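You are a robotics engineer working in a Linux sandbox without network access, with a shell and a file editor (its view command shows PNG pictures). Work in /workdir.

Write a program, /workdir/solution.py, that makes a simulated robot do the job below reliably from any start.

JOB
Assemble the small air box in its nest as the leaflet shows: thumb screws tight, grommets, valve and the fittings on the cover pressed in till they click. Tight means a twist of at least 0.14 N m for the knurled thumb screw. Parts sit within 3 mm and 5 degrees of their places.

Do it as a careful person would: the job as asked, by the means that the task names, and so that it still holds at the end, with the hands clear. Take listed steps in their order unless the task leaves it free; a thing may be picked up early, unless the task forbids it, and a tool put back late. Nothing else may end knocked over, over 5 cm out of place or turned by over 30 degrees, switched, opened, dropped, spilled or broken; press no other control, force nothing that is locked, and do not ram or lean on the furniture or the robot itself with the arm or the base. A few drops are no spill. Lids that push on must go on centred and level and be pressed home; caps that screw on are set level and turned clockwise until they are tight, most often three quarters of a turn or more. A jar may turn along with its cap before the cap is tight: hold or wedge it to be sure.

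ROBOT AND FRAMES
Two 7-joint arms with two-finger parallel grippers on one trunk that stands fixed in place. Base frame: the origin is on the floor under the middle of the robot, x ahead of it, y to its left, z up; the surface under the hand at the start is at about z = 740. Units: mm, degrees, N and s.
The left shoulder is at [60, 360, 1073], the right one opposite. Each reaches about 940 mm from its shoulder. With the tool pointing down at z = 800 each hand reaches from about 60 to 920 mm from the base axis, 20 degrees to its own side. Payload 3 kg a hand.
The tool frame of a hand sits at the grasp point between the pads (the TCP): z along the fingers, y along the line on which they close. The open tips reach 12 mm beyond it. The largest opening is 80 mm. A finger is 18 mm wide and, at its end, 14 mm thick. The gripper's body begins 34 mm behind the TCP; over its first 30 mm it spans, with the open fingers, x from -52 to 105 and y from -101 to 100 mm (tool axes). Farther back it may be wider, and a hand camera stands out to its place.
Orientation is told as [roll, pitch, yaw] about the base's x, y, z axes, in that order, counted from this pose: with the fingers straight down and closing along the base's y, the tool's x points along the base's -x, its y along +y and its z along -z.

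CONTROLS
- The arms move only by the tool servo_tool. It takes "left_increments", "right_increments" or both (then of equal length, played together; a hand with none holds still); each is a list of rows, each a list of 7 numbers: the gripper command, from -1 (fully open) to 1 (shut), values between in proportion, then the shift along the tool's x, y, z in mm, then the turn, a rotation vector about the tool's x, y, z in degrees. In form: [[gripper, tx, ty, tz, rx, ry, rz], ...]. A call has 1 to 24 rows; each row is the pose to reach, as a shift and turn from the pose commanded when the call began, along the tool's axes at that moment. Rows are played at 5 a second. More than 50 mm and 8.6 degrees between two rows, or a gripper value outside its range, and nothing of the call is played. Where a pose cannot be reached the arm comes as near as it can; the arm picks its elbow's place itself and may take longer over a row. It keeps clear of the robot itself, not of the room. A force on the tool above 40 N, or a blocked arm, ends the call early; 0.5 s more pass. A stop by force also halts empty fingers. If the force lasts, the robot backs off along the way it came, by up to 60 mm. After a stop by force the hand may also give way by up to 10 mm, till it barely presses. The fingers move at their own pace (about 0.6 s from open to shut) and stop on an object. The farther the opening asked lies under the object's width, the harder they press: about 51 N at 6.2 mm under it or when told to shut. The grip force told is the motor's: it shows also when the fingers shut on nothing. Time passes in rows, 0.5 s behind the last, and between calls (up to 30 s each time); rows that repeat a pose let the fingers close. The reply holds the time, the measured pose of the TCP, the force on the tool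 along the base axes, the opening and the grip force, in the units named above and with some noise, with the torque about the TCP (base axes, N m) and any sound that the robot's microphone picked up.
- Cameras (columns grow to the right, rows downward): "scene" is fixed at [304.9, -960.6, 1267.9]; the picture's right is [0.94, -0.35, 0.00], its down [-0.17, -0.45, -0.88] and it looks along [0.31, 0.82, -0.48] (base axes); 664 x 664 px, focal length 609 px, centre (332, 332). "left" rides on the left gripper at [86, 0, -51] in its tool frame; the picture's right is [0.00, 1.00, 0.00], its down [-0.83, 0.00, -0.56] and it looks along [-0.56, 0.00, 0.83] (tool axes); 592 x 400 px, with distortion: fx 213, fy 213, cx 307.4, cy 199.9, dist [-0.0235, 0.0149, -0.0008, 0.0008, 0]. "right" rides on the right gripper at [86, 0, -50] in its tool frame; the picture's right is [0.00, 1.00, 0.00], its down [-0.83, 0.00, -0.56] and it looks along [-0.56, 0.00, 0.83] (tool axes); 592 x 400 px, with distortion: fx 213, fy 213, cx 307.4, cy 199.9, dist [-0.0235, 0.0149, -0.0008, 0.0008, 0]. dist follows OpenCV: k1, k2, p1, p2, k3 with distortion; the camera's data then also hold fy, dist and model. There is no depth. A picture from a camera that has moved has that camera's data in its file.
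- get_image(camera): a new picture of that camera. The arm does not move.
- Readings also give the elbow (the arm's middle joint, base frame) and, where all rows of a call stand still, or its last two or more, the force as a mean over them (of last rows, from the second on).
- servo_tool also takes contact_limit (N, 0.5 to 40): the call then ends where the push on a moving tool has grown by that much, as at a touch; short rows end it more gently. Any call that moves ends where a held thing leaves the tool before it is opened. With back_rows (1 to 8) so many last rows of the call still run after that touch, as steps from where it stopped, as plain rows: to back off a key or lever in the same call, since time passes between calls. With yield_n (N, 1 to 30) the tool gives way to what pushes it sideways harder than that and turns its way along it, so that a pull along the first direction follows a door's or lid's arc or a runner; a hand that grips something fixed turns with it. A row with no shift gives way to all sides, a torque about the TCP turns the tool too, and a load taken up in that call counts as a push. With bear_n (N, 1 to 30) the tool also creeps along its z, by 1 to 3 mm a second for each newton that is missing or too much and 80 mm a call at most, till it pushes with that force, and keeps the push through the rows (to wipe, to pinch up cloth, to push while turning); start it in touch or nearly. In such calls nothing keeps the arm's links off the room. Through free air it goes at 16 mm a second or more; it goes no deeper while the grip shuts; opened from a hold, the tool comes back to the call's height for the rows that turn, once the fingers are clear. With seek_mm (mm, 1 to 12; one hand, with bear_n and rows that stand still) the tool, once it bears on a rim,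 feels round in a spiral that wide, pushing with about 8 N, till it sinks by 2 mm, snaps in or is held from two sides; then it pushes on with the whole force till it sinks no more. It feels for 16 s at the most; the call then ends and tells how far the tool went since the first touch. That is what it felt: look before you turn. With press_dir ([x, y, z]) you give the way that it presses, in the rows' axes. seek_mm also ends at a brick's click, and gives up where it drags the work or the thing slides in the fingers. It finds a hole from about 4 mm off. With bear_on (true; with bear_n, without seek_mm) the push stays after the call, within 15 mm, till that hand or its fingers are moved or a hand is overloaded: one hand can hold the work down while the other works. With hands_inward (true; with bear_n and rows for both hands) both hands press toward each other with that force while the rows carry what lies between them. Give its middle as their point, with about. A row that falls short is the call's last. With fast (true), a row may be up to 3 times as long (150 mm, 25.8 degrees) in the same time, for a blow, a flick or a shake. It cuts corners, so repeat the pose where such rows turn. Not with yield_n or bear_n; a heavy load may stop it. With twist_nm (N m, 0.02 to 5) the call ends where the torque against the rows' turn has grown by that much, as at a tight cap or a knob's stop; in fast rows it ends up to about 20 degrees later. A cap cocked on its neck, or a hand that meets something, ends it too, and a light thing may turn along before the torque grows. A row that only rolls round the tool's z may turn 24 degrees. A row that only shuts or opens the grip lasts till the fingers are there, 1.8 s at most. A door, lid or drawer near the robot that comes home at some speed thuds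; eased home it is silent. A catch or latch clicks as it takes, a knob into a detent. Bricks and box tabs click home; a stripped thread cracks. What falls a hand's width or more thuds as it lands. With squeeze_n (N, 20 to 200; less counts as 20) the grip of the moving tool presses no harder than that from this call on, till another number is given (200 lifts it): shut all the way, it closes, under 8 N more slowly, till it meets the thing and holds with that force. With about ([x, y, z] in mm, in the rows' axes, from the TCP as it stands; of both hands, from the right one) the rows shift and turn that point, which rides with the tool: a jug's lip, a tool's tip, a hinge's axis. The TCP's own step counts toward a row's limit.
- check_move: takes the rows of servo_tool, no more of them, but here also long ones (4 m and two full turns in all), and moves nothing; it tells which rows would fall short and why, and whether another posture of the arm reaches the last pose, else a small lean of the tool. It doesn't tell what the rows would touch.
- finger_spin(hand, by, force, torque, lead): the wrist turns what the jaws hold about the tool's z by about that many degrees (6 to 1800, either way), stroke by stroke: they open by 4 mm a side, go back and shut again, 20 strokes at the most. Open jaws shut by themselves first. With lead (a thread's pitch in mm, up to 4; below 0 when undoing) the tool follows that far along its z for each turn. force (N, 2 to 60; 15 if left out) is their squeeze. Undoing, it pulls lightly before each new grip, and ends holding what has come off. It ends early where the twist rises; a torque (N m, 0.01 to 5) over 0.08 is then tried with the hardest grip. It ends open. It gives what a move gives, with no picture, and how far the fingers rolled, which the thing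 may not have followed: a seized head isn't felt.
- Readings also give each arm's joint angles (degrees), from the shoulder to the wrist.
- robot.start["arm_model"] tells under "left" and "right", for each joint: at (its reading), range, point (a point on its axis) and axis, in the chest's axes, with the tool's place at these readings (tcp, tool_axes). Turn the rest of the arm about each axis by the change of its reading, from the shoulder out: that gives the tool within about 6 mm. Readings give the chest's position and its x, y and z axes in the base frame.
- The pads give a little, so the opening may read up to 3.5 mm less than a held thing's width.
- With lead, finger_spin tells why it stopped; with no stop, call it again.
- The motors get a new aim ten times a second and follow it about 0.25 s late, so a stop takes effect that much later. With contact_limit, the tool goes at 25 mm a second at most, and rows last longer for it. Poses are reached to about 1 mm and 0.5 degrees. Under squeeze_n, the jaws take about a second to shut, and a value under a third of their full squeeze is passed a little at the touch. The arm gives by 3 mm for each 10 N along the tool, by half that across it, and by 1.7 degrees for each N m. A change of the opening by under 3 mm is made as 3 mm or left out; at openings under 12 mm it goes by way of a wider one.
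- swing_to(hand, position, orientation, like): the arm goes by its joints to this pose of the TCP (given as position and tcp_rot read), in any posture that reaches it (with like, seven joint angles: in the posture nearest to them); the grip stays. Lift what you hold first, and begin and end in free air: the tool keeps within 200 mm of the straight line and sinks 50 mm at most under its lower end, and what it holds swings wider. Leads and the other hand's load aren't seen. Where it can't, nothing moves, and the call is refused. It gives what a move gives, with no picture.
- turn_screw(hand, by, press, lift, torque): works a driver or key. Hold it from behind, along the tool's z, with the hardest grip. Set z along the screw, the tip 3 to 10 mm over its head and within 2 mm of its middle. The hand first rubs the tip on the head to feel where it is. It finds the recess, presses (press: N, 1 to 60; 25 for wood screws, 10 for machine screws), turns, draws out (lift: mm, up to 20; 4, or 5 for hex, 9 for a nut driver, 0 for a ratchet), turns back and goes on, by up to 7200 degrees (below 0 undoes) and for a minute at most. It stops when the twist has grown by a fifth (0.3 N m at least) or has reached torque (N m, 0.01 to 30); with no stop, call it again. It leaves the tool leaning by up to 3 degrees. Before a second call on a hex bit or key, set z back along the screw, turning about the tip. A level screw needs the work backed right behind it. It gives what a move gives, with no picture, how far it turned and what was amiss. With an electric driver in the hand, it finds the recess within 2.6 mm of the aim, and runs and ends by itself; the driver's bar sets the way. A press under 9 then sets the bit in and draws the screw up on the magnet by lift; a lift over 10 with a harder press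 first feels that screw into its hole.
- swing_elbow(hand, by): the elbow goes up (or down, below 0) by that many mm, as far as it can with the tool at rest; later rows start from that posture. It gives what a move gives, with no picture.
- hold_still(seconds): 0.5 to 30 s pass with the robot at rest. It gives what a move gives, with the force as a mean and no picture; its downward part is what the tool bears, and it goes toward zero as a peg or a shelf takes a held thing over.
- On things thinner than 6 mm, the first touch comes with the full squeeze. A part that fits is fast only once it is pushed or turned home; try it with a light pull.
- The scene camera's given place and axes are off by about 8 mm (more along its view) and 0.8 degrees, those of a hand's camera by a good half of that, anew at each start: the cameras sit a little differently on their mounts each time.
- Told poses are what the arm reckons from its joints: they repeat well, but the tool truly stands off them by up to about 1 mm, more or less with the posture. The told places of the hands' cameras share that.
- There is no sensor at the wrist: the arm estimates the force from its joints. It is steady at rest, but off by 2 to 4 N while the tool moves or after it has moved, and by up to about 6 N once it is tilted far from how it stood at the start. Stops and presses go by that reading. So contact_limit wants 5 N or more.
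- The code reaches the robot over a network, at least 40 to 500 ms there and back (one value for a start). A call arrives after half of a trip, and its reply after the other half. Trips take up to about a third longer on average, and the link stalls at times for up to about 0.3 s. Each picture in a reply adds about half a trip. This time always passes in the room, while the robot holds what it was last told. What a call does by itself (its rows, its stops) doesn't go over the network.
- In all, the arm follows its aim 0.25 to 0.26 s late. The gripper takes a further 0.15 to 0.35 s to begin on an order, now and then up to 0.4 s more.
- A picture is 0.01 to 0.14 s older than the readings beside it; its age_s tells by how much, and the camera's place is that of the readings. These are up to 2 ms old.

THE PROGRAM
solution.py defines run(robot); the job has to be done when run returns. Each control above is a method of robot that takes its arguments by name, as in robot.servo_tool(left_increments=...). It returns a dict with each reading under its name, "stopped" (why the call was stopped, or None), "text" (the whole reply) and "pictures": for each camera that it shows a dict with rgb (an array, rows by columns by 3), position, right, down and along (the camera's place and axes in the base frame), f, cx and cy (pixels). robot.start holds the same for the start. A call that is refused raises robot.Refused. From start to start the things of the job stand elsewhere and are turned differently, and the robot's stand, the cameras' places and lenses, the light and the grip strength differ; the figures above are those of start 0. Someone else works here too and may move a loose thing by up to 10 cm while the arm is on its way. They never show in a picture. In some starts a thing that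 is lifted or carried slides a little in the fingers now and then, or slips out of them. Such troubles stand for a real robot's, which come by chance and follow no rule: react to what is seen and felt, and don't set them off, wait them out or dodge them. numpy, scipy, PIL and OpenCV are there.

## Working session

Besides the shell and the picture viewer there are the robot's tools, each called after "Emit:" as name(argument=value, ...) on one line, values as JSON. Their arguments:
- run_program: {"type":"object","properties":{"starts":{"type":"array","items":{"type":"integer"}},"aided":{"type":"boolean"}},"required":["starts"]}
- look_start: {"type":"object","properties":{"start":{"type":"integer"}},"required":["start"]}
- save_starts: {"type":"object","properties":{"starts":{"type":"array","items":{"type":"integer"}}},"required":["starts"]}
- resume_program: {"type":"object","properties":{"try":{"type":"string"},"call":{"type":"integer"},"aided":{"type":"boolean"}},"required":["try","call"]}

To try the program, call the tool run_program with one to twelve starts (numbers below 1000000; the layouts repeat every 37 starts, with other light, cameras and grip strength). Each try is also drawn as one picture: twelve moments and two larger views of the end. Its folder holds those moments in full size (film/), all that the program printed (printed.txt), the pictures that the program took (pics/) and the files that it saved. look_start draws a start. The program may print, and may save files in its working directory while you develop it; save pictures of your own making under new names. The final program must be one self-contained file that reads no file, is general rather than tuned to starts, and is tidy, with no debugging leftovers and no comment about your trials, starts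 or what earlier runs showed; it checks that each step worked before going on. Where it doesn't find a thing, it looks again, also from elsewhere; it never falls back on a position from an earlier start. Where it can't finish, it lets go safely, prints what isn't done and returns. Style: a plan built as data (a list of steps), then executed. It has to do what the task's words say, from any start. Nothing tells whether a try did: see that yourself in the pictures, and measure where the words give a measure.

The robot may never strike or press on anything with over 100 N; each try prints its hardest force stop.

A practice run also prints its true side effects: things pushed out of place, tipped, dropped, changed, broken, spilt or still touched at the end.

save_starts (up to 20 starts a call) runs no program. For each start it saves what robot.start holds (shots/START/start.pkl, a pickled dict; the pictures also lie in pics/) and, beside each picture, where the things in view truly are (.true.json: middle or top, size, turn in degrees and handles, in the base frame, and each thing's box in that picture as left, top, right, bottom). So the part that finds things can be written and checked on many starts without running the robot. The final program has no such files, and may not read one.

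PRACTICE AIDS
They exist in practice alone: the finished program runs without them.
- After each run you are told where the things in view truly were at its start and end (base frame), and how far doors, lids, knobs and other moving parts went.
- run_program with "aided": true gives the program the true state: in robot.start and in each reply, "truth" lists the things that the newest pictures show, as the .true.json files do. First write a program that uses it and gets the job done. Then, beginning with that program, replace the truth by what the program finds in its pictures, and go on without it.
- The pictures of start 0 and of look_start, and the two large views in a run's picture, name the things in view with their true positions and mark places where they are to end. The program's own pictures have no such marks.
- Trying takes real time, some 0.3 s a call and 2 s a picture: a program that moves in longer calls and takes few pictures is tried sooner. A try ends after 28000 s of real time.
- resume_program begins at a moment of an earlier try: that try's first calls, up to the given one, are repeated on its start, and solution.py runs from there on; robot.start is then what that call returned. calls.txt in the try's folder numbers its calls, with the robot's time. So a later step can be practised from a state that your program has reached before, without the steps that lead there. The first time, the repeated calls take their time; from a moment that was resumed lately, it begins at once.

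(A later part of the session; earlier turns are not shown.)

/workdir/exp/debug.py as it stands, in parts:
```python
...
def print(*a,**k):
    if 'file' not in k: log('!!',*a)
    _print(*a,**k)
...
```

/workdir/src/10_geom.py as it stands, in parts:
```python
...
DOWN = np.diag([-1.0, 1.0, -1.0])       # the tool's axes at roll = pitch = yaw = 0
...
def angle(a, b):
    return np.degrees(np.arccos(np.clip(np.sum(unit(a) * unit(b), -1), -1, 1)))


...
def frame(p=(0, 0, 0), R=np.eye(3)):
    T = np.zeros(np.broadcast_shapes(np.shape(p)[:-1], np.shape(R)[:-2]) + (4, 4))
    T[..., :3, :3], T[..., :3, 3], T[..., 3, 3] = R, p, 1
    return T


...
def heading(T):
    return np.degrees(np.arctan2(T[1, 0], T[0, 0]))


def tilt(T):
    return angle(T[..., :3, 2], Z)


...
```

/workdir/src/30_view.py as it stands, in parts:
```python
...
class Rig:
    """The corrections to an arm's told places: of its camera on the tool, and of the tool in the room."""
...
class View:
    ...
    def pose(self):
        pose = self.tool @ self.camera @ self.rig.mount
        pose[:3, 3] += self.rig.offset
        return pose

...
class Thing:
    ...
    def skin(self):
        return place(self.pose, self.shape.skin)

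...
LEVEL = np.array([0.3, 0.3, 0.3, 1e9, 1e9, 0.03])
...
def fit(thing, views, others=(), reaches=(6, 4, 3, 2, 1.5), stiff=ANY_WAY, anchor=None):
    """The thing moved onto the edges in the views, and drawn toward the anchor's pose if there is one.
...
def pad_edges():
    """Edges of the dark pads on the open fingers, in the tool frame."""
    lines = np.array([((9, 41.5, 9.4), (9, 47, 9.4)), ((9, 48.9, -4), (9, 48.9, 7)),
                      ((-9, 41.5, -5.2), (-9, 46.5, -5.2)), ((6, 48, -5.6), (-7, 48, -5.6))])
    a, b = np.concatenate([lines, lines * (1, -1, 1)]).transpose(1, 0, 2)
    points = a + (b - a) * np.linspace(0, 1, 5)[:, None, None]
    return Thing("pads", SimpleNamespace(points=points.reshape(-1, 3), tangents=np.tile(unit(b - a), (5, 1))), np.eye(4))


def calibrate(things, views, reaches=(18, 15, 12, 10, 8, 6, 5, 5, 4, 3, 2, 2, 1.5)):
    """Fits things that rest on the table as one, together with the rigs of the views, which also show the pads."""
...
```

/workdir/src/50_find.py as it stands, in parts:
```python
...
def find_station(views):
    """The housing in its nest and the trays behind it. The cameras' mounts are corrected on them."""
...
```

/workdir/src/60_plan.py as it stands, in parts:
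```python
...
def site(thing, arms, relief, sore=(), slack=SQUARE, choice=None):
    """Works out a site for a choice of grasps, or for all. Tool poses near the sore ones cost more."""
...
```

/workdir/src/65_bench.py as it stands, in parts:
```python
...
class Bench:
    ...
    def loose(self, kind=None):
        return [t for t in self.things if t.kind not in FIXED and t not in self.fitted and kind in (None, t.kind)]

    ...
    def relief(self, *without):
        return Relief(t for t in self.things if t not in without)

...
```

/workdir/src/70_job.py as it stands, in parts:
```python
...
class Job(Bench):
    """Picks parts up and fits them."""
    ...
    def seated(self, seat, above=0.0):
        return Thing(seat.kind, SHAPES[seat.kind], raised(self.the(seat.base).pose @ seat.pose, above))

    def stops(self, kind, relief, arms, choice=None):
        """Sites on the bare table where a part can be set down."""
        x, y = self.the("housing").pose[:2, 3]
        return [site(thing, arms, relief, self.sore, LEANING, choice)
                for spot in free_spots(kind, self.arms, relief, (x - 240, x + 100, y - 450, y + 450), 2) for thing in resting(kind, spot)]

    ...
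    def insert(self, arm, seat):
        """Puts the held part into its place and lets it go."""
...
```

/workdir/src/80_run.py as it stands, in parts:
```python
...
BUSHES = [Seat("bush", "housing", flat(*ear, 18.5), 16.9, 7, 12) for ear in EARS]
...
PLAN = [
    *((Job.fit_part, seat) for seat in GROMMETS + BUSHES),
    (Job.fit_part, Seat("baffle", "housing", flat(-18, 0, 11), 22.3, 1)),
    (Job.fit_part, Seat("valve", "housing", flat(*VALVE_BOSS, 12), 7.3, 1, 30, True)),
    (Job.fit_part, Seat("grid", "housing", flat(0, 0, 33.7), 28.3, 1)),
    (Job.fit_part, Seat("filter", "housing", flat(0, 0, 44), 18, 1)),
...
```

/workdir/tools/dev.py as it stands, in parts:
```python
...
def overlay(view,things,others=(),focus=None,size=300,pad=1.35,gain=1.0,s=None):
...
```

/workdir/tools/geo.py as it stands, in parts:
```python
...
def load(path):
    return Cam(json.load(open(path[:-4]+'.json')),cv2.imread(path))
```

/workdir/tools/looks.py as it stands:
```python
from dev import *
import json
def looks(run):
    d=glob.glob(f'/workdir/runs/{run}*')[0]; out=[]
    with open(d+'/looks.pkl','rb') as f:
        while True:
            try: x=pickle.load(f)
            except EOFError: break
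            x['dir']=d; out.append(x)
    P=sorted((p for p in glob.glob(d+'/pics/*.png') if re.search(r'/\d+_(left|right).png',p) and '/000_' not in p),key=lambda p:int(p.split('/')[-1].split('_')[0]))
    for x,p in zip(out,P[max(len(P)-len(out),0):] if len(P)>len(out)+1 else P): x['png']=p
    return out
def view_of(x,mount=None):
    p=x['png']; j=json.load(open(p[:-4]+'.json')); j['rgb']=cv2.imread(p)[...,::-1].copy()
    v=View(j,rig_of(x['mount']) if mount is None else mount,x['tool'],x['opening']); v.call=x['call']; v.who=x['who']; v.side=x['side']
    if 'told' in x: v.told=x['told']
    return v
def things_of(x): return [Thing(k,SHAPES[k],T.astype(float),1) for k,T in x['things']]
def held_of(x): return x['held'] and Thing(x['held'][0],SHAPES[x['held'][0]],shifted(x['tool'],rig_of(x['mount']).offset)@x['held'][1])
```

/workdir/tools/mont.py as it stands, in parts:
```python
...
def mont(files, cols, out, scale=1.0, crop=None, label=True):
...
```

```bash
cd /workdir && export OMP_NUM_THREADS=1 OPENBLAS_NUM_THREADS=1; sed -i 's/(9, 48.9, -4), (9, 48.9, 7)/(9, 49.1, -4), (9, 49.1, 7)/; s/(6, 48, -5.6), (-7, 48, -5.6)/(6, 48.2, -5.6), (-7, 48.2, -5.6)/; s/PADW))/100))/; /^PADW/d' src/30_view.py; cat > /tmp/t.py <<'E'
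import sys; sys.path.insert(0,'/workdir/tools')
from looks import *
import tracemalloc
for run in ('024_start1','024_start2'):
    L=looks(run); M={'left':Rig(),'right':Rig()}; V=[view_of(x,M[x['side']]) for x in L[:44]]; W=find_station(V[:4]); print(W[0].score)
    near=[v for v in V if np.linalg.norm(W[1].skin[::9]-v.eye,axis=1).min()<270 or np.linalg.norm(W[0].middle-v.eye)<270]
    tracemalloc.start(); calibrate(W,near); print('peak',tracemalloc.get_traced_memory()[1]/1e6); tracemalloc.stop()
    print(W[0].pose[:3,3],heading(W[0].pose),[sum(v.side==k for v in near) for k in M],[(m.mount[:3,3],m.offset) for m in M.values()])
    for x in L[44:]:
        v=view_of(x,M[x['side']]); T=things_of(x)
        if np.linalg.norm(v.eye-W[0].middle)<210: t=fit(W[0],[v],T[1:],stiff=LEVEL); print('   ',x['call'],x['side'],x['who'],(t.pose-W[0].pose)[:3,3],'%.2f'%t.score)
E
python3 /tmp/t.py
```

```text
0.6837827018267929
peak 50.084104
[559.75 -50.13 740.  ] -90.01861388861529 [9, 15] [(array([ 0.79, -3.31, -0.01]), array([0.28, 0.06, 0.18])), (array([ 3.85,  1.32, -9.67]), array([-0.28, -0.06,  0.07]))]
    93 left look_round [ 0.82 -0.09 -0.16] 0.51
    98 left look_round [ 0.75 -0.19 -0.13] 0.43
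    131 left look_round [0. 0. 0.] 0.00
    145 left insert [0.56 0.23 0.58] 0.55
    149 left insert [ 0.3  -0.17  0.16] 0.56
    164 left look_round [0.41 0.15 0.45] 0.53
    166 left look_round [ 0.37 -1.24  0.59] 0.54
    181 left insert [-0.33 -0.36  0.29] 0.48
    197 right look_round [0.91 0.52 0.25] 0.38
    204 right take [ 0.61 -0.31  0.65] 0.64
    211 right take [ 0.35 -0.37  0.92] 0.63
    214 right insert [ 0.51 -0.5   0.14] 0.64
    218 right insert [ 0.34 -0.64  0.23] 0.64
    274 left look_round [0. 0. 0.] 0.00
    276 left take [0. 0. 0.] 0.00
    283 left take [0. 0. 0.] 0.00
    286 left insert [ 0.58 -0.51 -0.03] 0.62
    290 left insert [ 0.6  -0.4  -0.05] 0.64
    324 right insert [ 0.27 -0.38  0.34] 0.48
    334 right look_round [-0.01 -0.24 -0.07] 0.66
    336 right look_round [ 0.14 -0.1   0.38] 0.68
    338 right look_round [ 0.13 -0.14  0.11] 0.64
    368 left look_round [0. 0. 0.] 0.00
    372 left take [0. 0. 0.] 0.00
    379 left take [0. 0. 0.] 0.00
    382 left insert [-0.18 -0.4   0.41] 0.53
    386 left insert [ 0.01 -0.5   0.4 ] 0.52
0.6593932021535377
peak 48.771344
[560.07  49.7  740.  ] -89.98559145702825 [9, 14] [(array([1.08, 0.82, 4.43]), array([-0.26,  0.59,  0.68])), (array([ 5.55,  0.15, -6.56]), array([ 0.26, -0.59,  0.4 ]))]
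    98 left look_round [-2.35  0.04 -3.2 ] 0.41
    100 left look_round [ 0.37  0.56 -0.67] 0.35
    113 right insert [-0.16 -0.34  0.54] 0.59
    117 right insert [ 0.16 -0.21  0.59] 0.59
    210 left insert [-0.28  0.93 -0.51] 0.57
    214 left insert [-0.37  0.99 -0.43] 0.56
    228 left look_round [-1.77  1.29  1.09] 0.48
    237 left take [-1.43  0.73 -0.48] 0.51
    244 left take [-1.49  1.12  0.4 ] 0.52
    268 left look_round [0. 0. 0.] 0.00
    275 left take [0. 0. 0.] 0.00
    281 left take [0. 0. 0.] 0.00
    284 left insert [-0.76  0.71 -0.33] 0.60
    304 left look_round [ 0.61  0.62 -2.5 ] 0.39
    317 left insert [-0.85  0.63 -0.48] 0.59
    321 left insert [-0.41  0.98 -0.63] 0.57
    334 left look_round [-1.1   0.96 -0.57] 0.63
    339 left look_round [ 0.08  1.01 -0.31] 0.60
    353 right look_round [0.5  0.11 0.27] 0.78
    372 right look_round [ 1.61  0.25 -1.01] 0.47
    375 right look_round [ 3.83  1.25 -1.8 ] 0.40
    388 right look_round [ 0.93 -0.01 -1.17] 0.50
    391 right look_round [ 0.12 -0.24 -1.04] 0.47
    404 right look_round [ 0.54 -0.08 -0.74] 0.52
```

```bash
cd /workdir && export OMP_NUM_THREADS=1 OPENBLAS_NUM_THREADS=1; cat >> tools/looks.py <<'E'
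def dT(T):
    R=T[:3,:3]; l=angle(R[:,2],-Z); return f"{'u' if R[2,0]>0 else 'd'}{l:.0f}"+(f"r{abs(angle(R[:,1],Z)-90):.0f}" if abs(R[2,1])>.1 else '')+f"y{heading(T@frame(R=DOWN)):.0f}"
def dway(r): return r and ' > '.join(f'{"LR"[m.arm]} w{m.width:.0f}/{m.opening:.0f} {dT(m.take)}-{dT(m.give)} t{tilt(m.end.thing.pose):.0f} ({m.price:.1f})' for m in r)
def fake_job(start,things):
    j=Job(SimpleNamespace(start=start),Counter(seat.kind for action, seat in PLAN if action is Job.fit_part)); j.things=things; return j
def job_at(run,call):
    x=[x for x in looks(run) if x['call']<=call][-1]; return fake_job(pickle.load(open(sorted(glob.glob(x['dir']+'/state*.pkl'))[0],'rb'))['start'],things_of(x))
def dsite(s):
    p=(s.prices+s.grasps[2]).min(0); out={}
    for k in np.argsort(p):
        if p[k]<np.inf: G=s.grasps[0][k]; out.setdefault((round(s.grasps[1][k]),round(np.degrees(np.arctan2(G[2,0],-G[2,2])))),round(p[k],1))
    return ' '.join(f'w{w}a{a}:{v}' for (w,a),v in sorted(out.items()))
E
cat > /tmp/t.py <<'E'
import sys; sys.path.insert(0,'/workdir/tools')
from looks import *
j=job_at('024_start2',404); t=min(j.loose('bush'),key=lambda t:np.linalg.norm(t.middle-(638,-141,746))); print(t.pose[:3,2]); r=j.relief()
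print('start',dsite(site(t,j.arms,r)))
for s in BUSHES: 
    j2=[x for x in j.things if x.kind=='bush' and np.linalg.norm(x.middle-j.seated(s).middle)<10]; print('seat',dsite(site(j.seated(s,s.let_go),j.arms,j.relief(*j2))))
S=j.stops('bush',r,j.arms); print(len(S),S[0].thing.middle)
for s in S[:12:3]: print('stop',dsite(s))
E
python3 /tmp/t.py
```

```text
[ 0.49 -0.86  0.17]
start 
seat w13a-53:1.0 w13a-45:0.7 w13a-38:0.6 w13a-30:0.4 w13a-22:0.3 w13a-15:0.2 w13a-7:0.1 w13a0:0.1 w13a7:0.1 w13a15:0.2 w13a22:0.3 w13a30:0.4 w13a38:0.6 w13a45:0.7 w13a53:1.0 w13a60:1.2 w13a68:1.5 w13a75:1.8 w13a82:3.8
seat w13a-53:1.0 w13a-45:0.8 w13a-38:0.6 w13a-30:0.4 w13a-22:0.3 w13a-15:0.2 w13a-7:0.1 w13a0:0.1 w13a7:0.1 w13a15:0.2 w13a22:0.3 w13a30:0.4 w13a38:0.6 w13a45:0.8 w13a53:1.0 w13a60:1.2 w13a68:1.5 w13a75:1.8 w13a82:3.8
seat w13a-53:1.4 w13a-45:0.8 w13a-38:0.6 w13a-30:0.4 w13a-22:0.3 w13a-15:0.2 w13a-7:0.1 w13a0:0.1 w13a7:0.1 w13a15:0.2 w13a22:0.3 w13a30:0.4 w13a38:0.6 w13a45:0.8 w13a53:1.0 w13a60:1.2 w13a68:1.5 w13a75:1.8 w13a82:3.7
24 [320.27  99.33 745.77]
stop w7a-105:6.4 w7a-90:2.0 w7a-75:2.1 w7a-60:2.0 w7a60:2.1 w7a75:1.6 w7a90:1.4 w7a105:6.1 w7a135:3.2 w13a-120:1.3 w13a-112:0.7 w13a-105:0.6 w13a-98:0.6 w13a-90:0.9 w13a-82:1.1 w13a-75:0.6 w13a-68:0.2 w13a-60:0.3 w13a-53:0.5 w13a-45:0.6 w13a-38:1.0 w13a-30:1.5 w13a-22:1.8 w13a38:1.7 w13a45:1.2 w13a53:0.5 w13a60:0.5 w13a68:0.7 w13a75:0.3 w13a82:0.2 w13a90:0.2 w13a98:0.3 w13a105:0.4 w13a112:0.6 w13a120:0.9 w13a128:1.1 w13a135:1.6 w25a-29:8.1 w25a0:8.1
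stop w7a-105:7.0 w7a-90:1.5 w7a-75:1.3 w7a-60:2.0 w7a60:2.0 w7a75:1.3 w7a90:1.5 w7a105:6.2 w7a135:3.2 w13a-120:1.3 w13a-112:0.8 w13a-105:1.4 w13a-98:0.9 w13a-90:0.3 w13a-82:0.2 w13a-75:0.2 w13a-68:0.2 w13a-60:0.3 w13a-53:0.5 w13a-45:0.6 w13a-38:1.0 w13a-30:1.5 w13a-22:1.8 w13a38:1.7 w13a45:1.1 w13a53:0.5 w13a60:0.3 w13a68:0.2 w13a75:0.2 w13a82:0.2 w13a90:0.3 w13a98:0.4 w13a105:0.4 w13a112:0.6 w13a120:0.9 w13a128:1.1 w13a135:1.6 w25a-29:8.1 w25a0:8.1
stop w7a-105:6.3 w7a-90:1.9 w7a-75:1.3 w7a-60:2.0 w7a60:2.3 w7a75:2.5 w7a90:1.4 w7a105:6.1 w7a135:3.2 w13a-120:1.2 w13a-112:0.6 w13a-105:0.5 w13a-98:0.5 w13a-90:0.7 w13a-82:0.2 w13a-75:0.2 w13a-68:0.2 w13a-60:0.3 w13a-53:0.5 w13a-45:0.6 w13a-38:1.0 w13a-30:1.5 w13a-22:1.8 w13a38:1.8 w13a45:1.2 w13a53:0.6 w13a60:0.6 w13a68:0.8 w13a75:1.3 w13a82:0.8 w13a90:0.3 w13a98:0.3 w13a105:0.4 w13a112:0.6 w13a120:0.9 w13a128:1.1 w13a135:1.6 w25a-29:8.1 w25a0:8.1
stop w7a-105:6.1 w7a-90:1.4 w7a-75:1.5 w7a-60:2.0 w7a60:2.6 w7a75:1.5 w7a90:1.4 w7a105:6.1 w7a135:3.2 w13a-120:1.1 w13a-112:0.6 w13a-105:0.4 w13a-98:0.3 w13a-90:0.2 w13a-82:0.2 w13a-75:0.2 w13a-68:0.3 w13a-60:0.3 w13a-53:0.5 w13a-45:0.6 w13a-38:1.0 w13a-30:1.5 w13a-22:1.8 w13a38:1.8 w13a45:1.3 w13a53:0.8 w13a60:0.9 w13a68:0.3 w13a75:0.2 w13a82:0.2 w13a90:0.2 w13a98:0.3 w13a105:0.4 w13a112:0.6 w13a120:0.9 w13a128:1.1 w13a135:1.6 w25a-29:8.1 w25a0:8.1
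```

```bash
cd /workdir && export OMP_NUM_THREADS=1 OPENBLAS_NUM_THREADS=1; cat > /tmp/t.py <<'E'
import sys; sys.path.insert(0,'/workdir/tools')
from looks import *
L=looks('024_start1'); ims=[]
for c in (93,98,164,204,334,338):
    x=[x for x in L if x['call']==c][0]; v=view_of(x); T=things_of(x); ims.append(overlay(v,[fit(T[0],[v],stiff=LEVEL)],s=1.35,gain=1.6)[:400])
mont(ims,2,'v/b.png',1)
E
python3 /tmp/t.py
```

```text
(no output)
```

View /workdir/v/b.png

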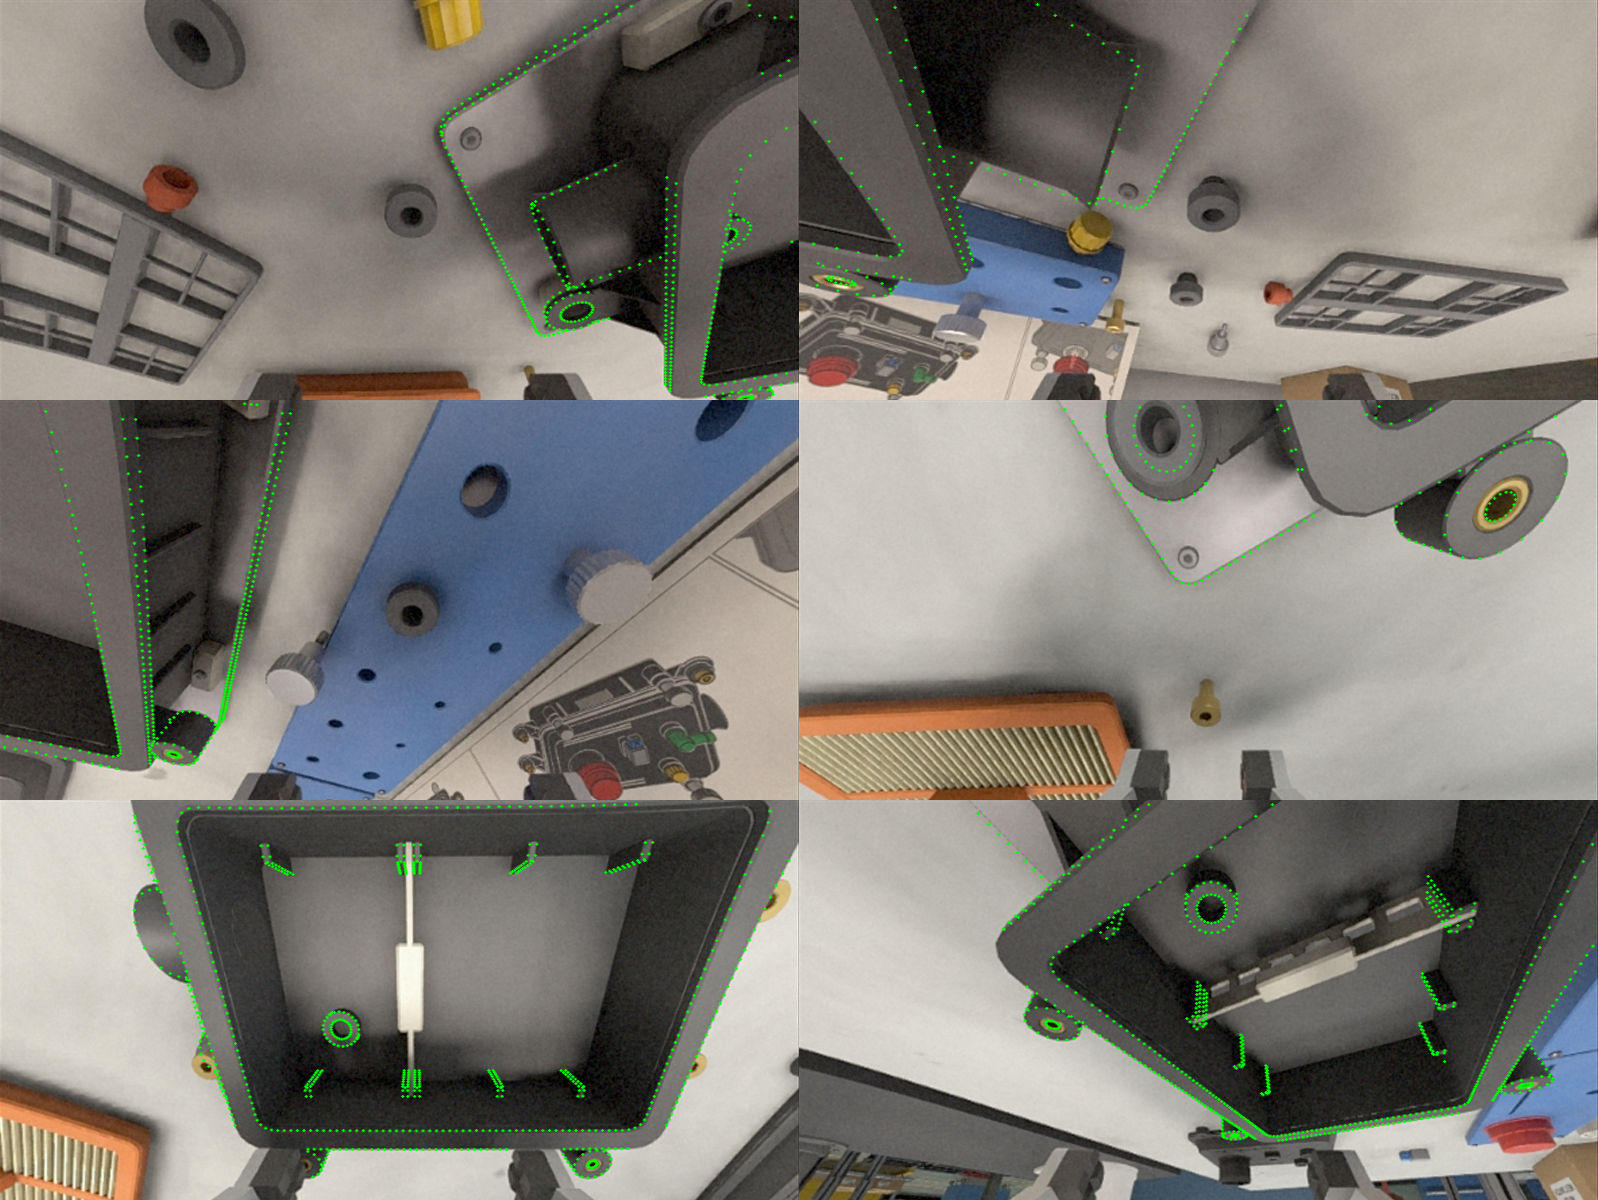

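```bash
cd /workdir && wc -l src/* && cat mk.sh
```

```text
   89 src/10_geom.py
  150 src/20_shape.py
   93 src/25_parts.py
   89 src/28_hand.py
  251 src/30_view.py
  128 src/40_arm.py
  308 src/50_find.py
  168 src/60_plan.py
  193 src/65_bench.py
  276 src/70_job.py
   46 src/80_run.py
 1791 total
#!/bin/bash
# mk.sh [STOP [RUN STEP]] builds a logging solution.py; mk.sh final builds the plain one
cd /workdir
if [ "$1" = final ]; then cat src/[1-8]*.py > solution.py; else
cat src/[1-8]*.py exp/debug.py > solution.py; echo "STOP=${1:-99}" >> solution.py
if [ -n "$2" ]; then r=$(basename runs/$2*); echo "RESUME=('$r',$3)" >> solution.py; python3 -c "import pickle;print('$r call',pickle.load(open('runs/$r/state$3.pkl','rb'))['call'])"; else echo "RESUME=None" >> solution.py; fi; fi
python3 -c "import solution" && python3 -m pyflakes solution.py 2>/dev/null | head
```

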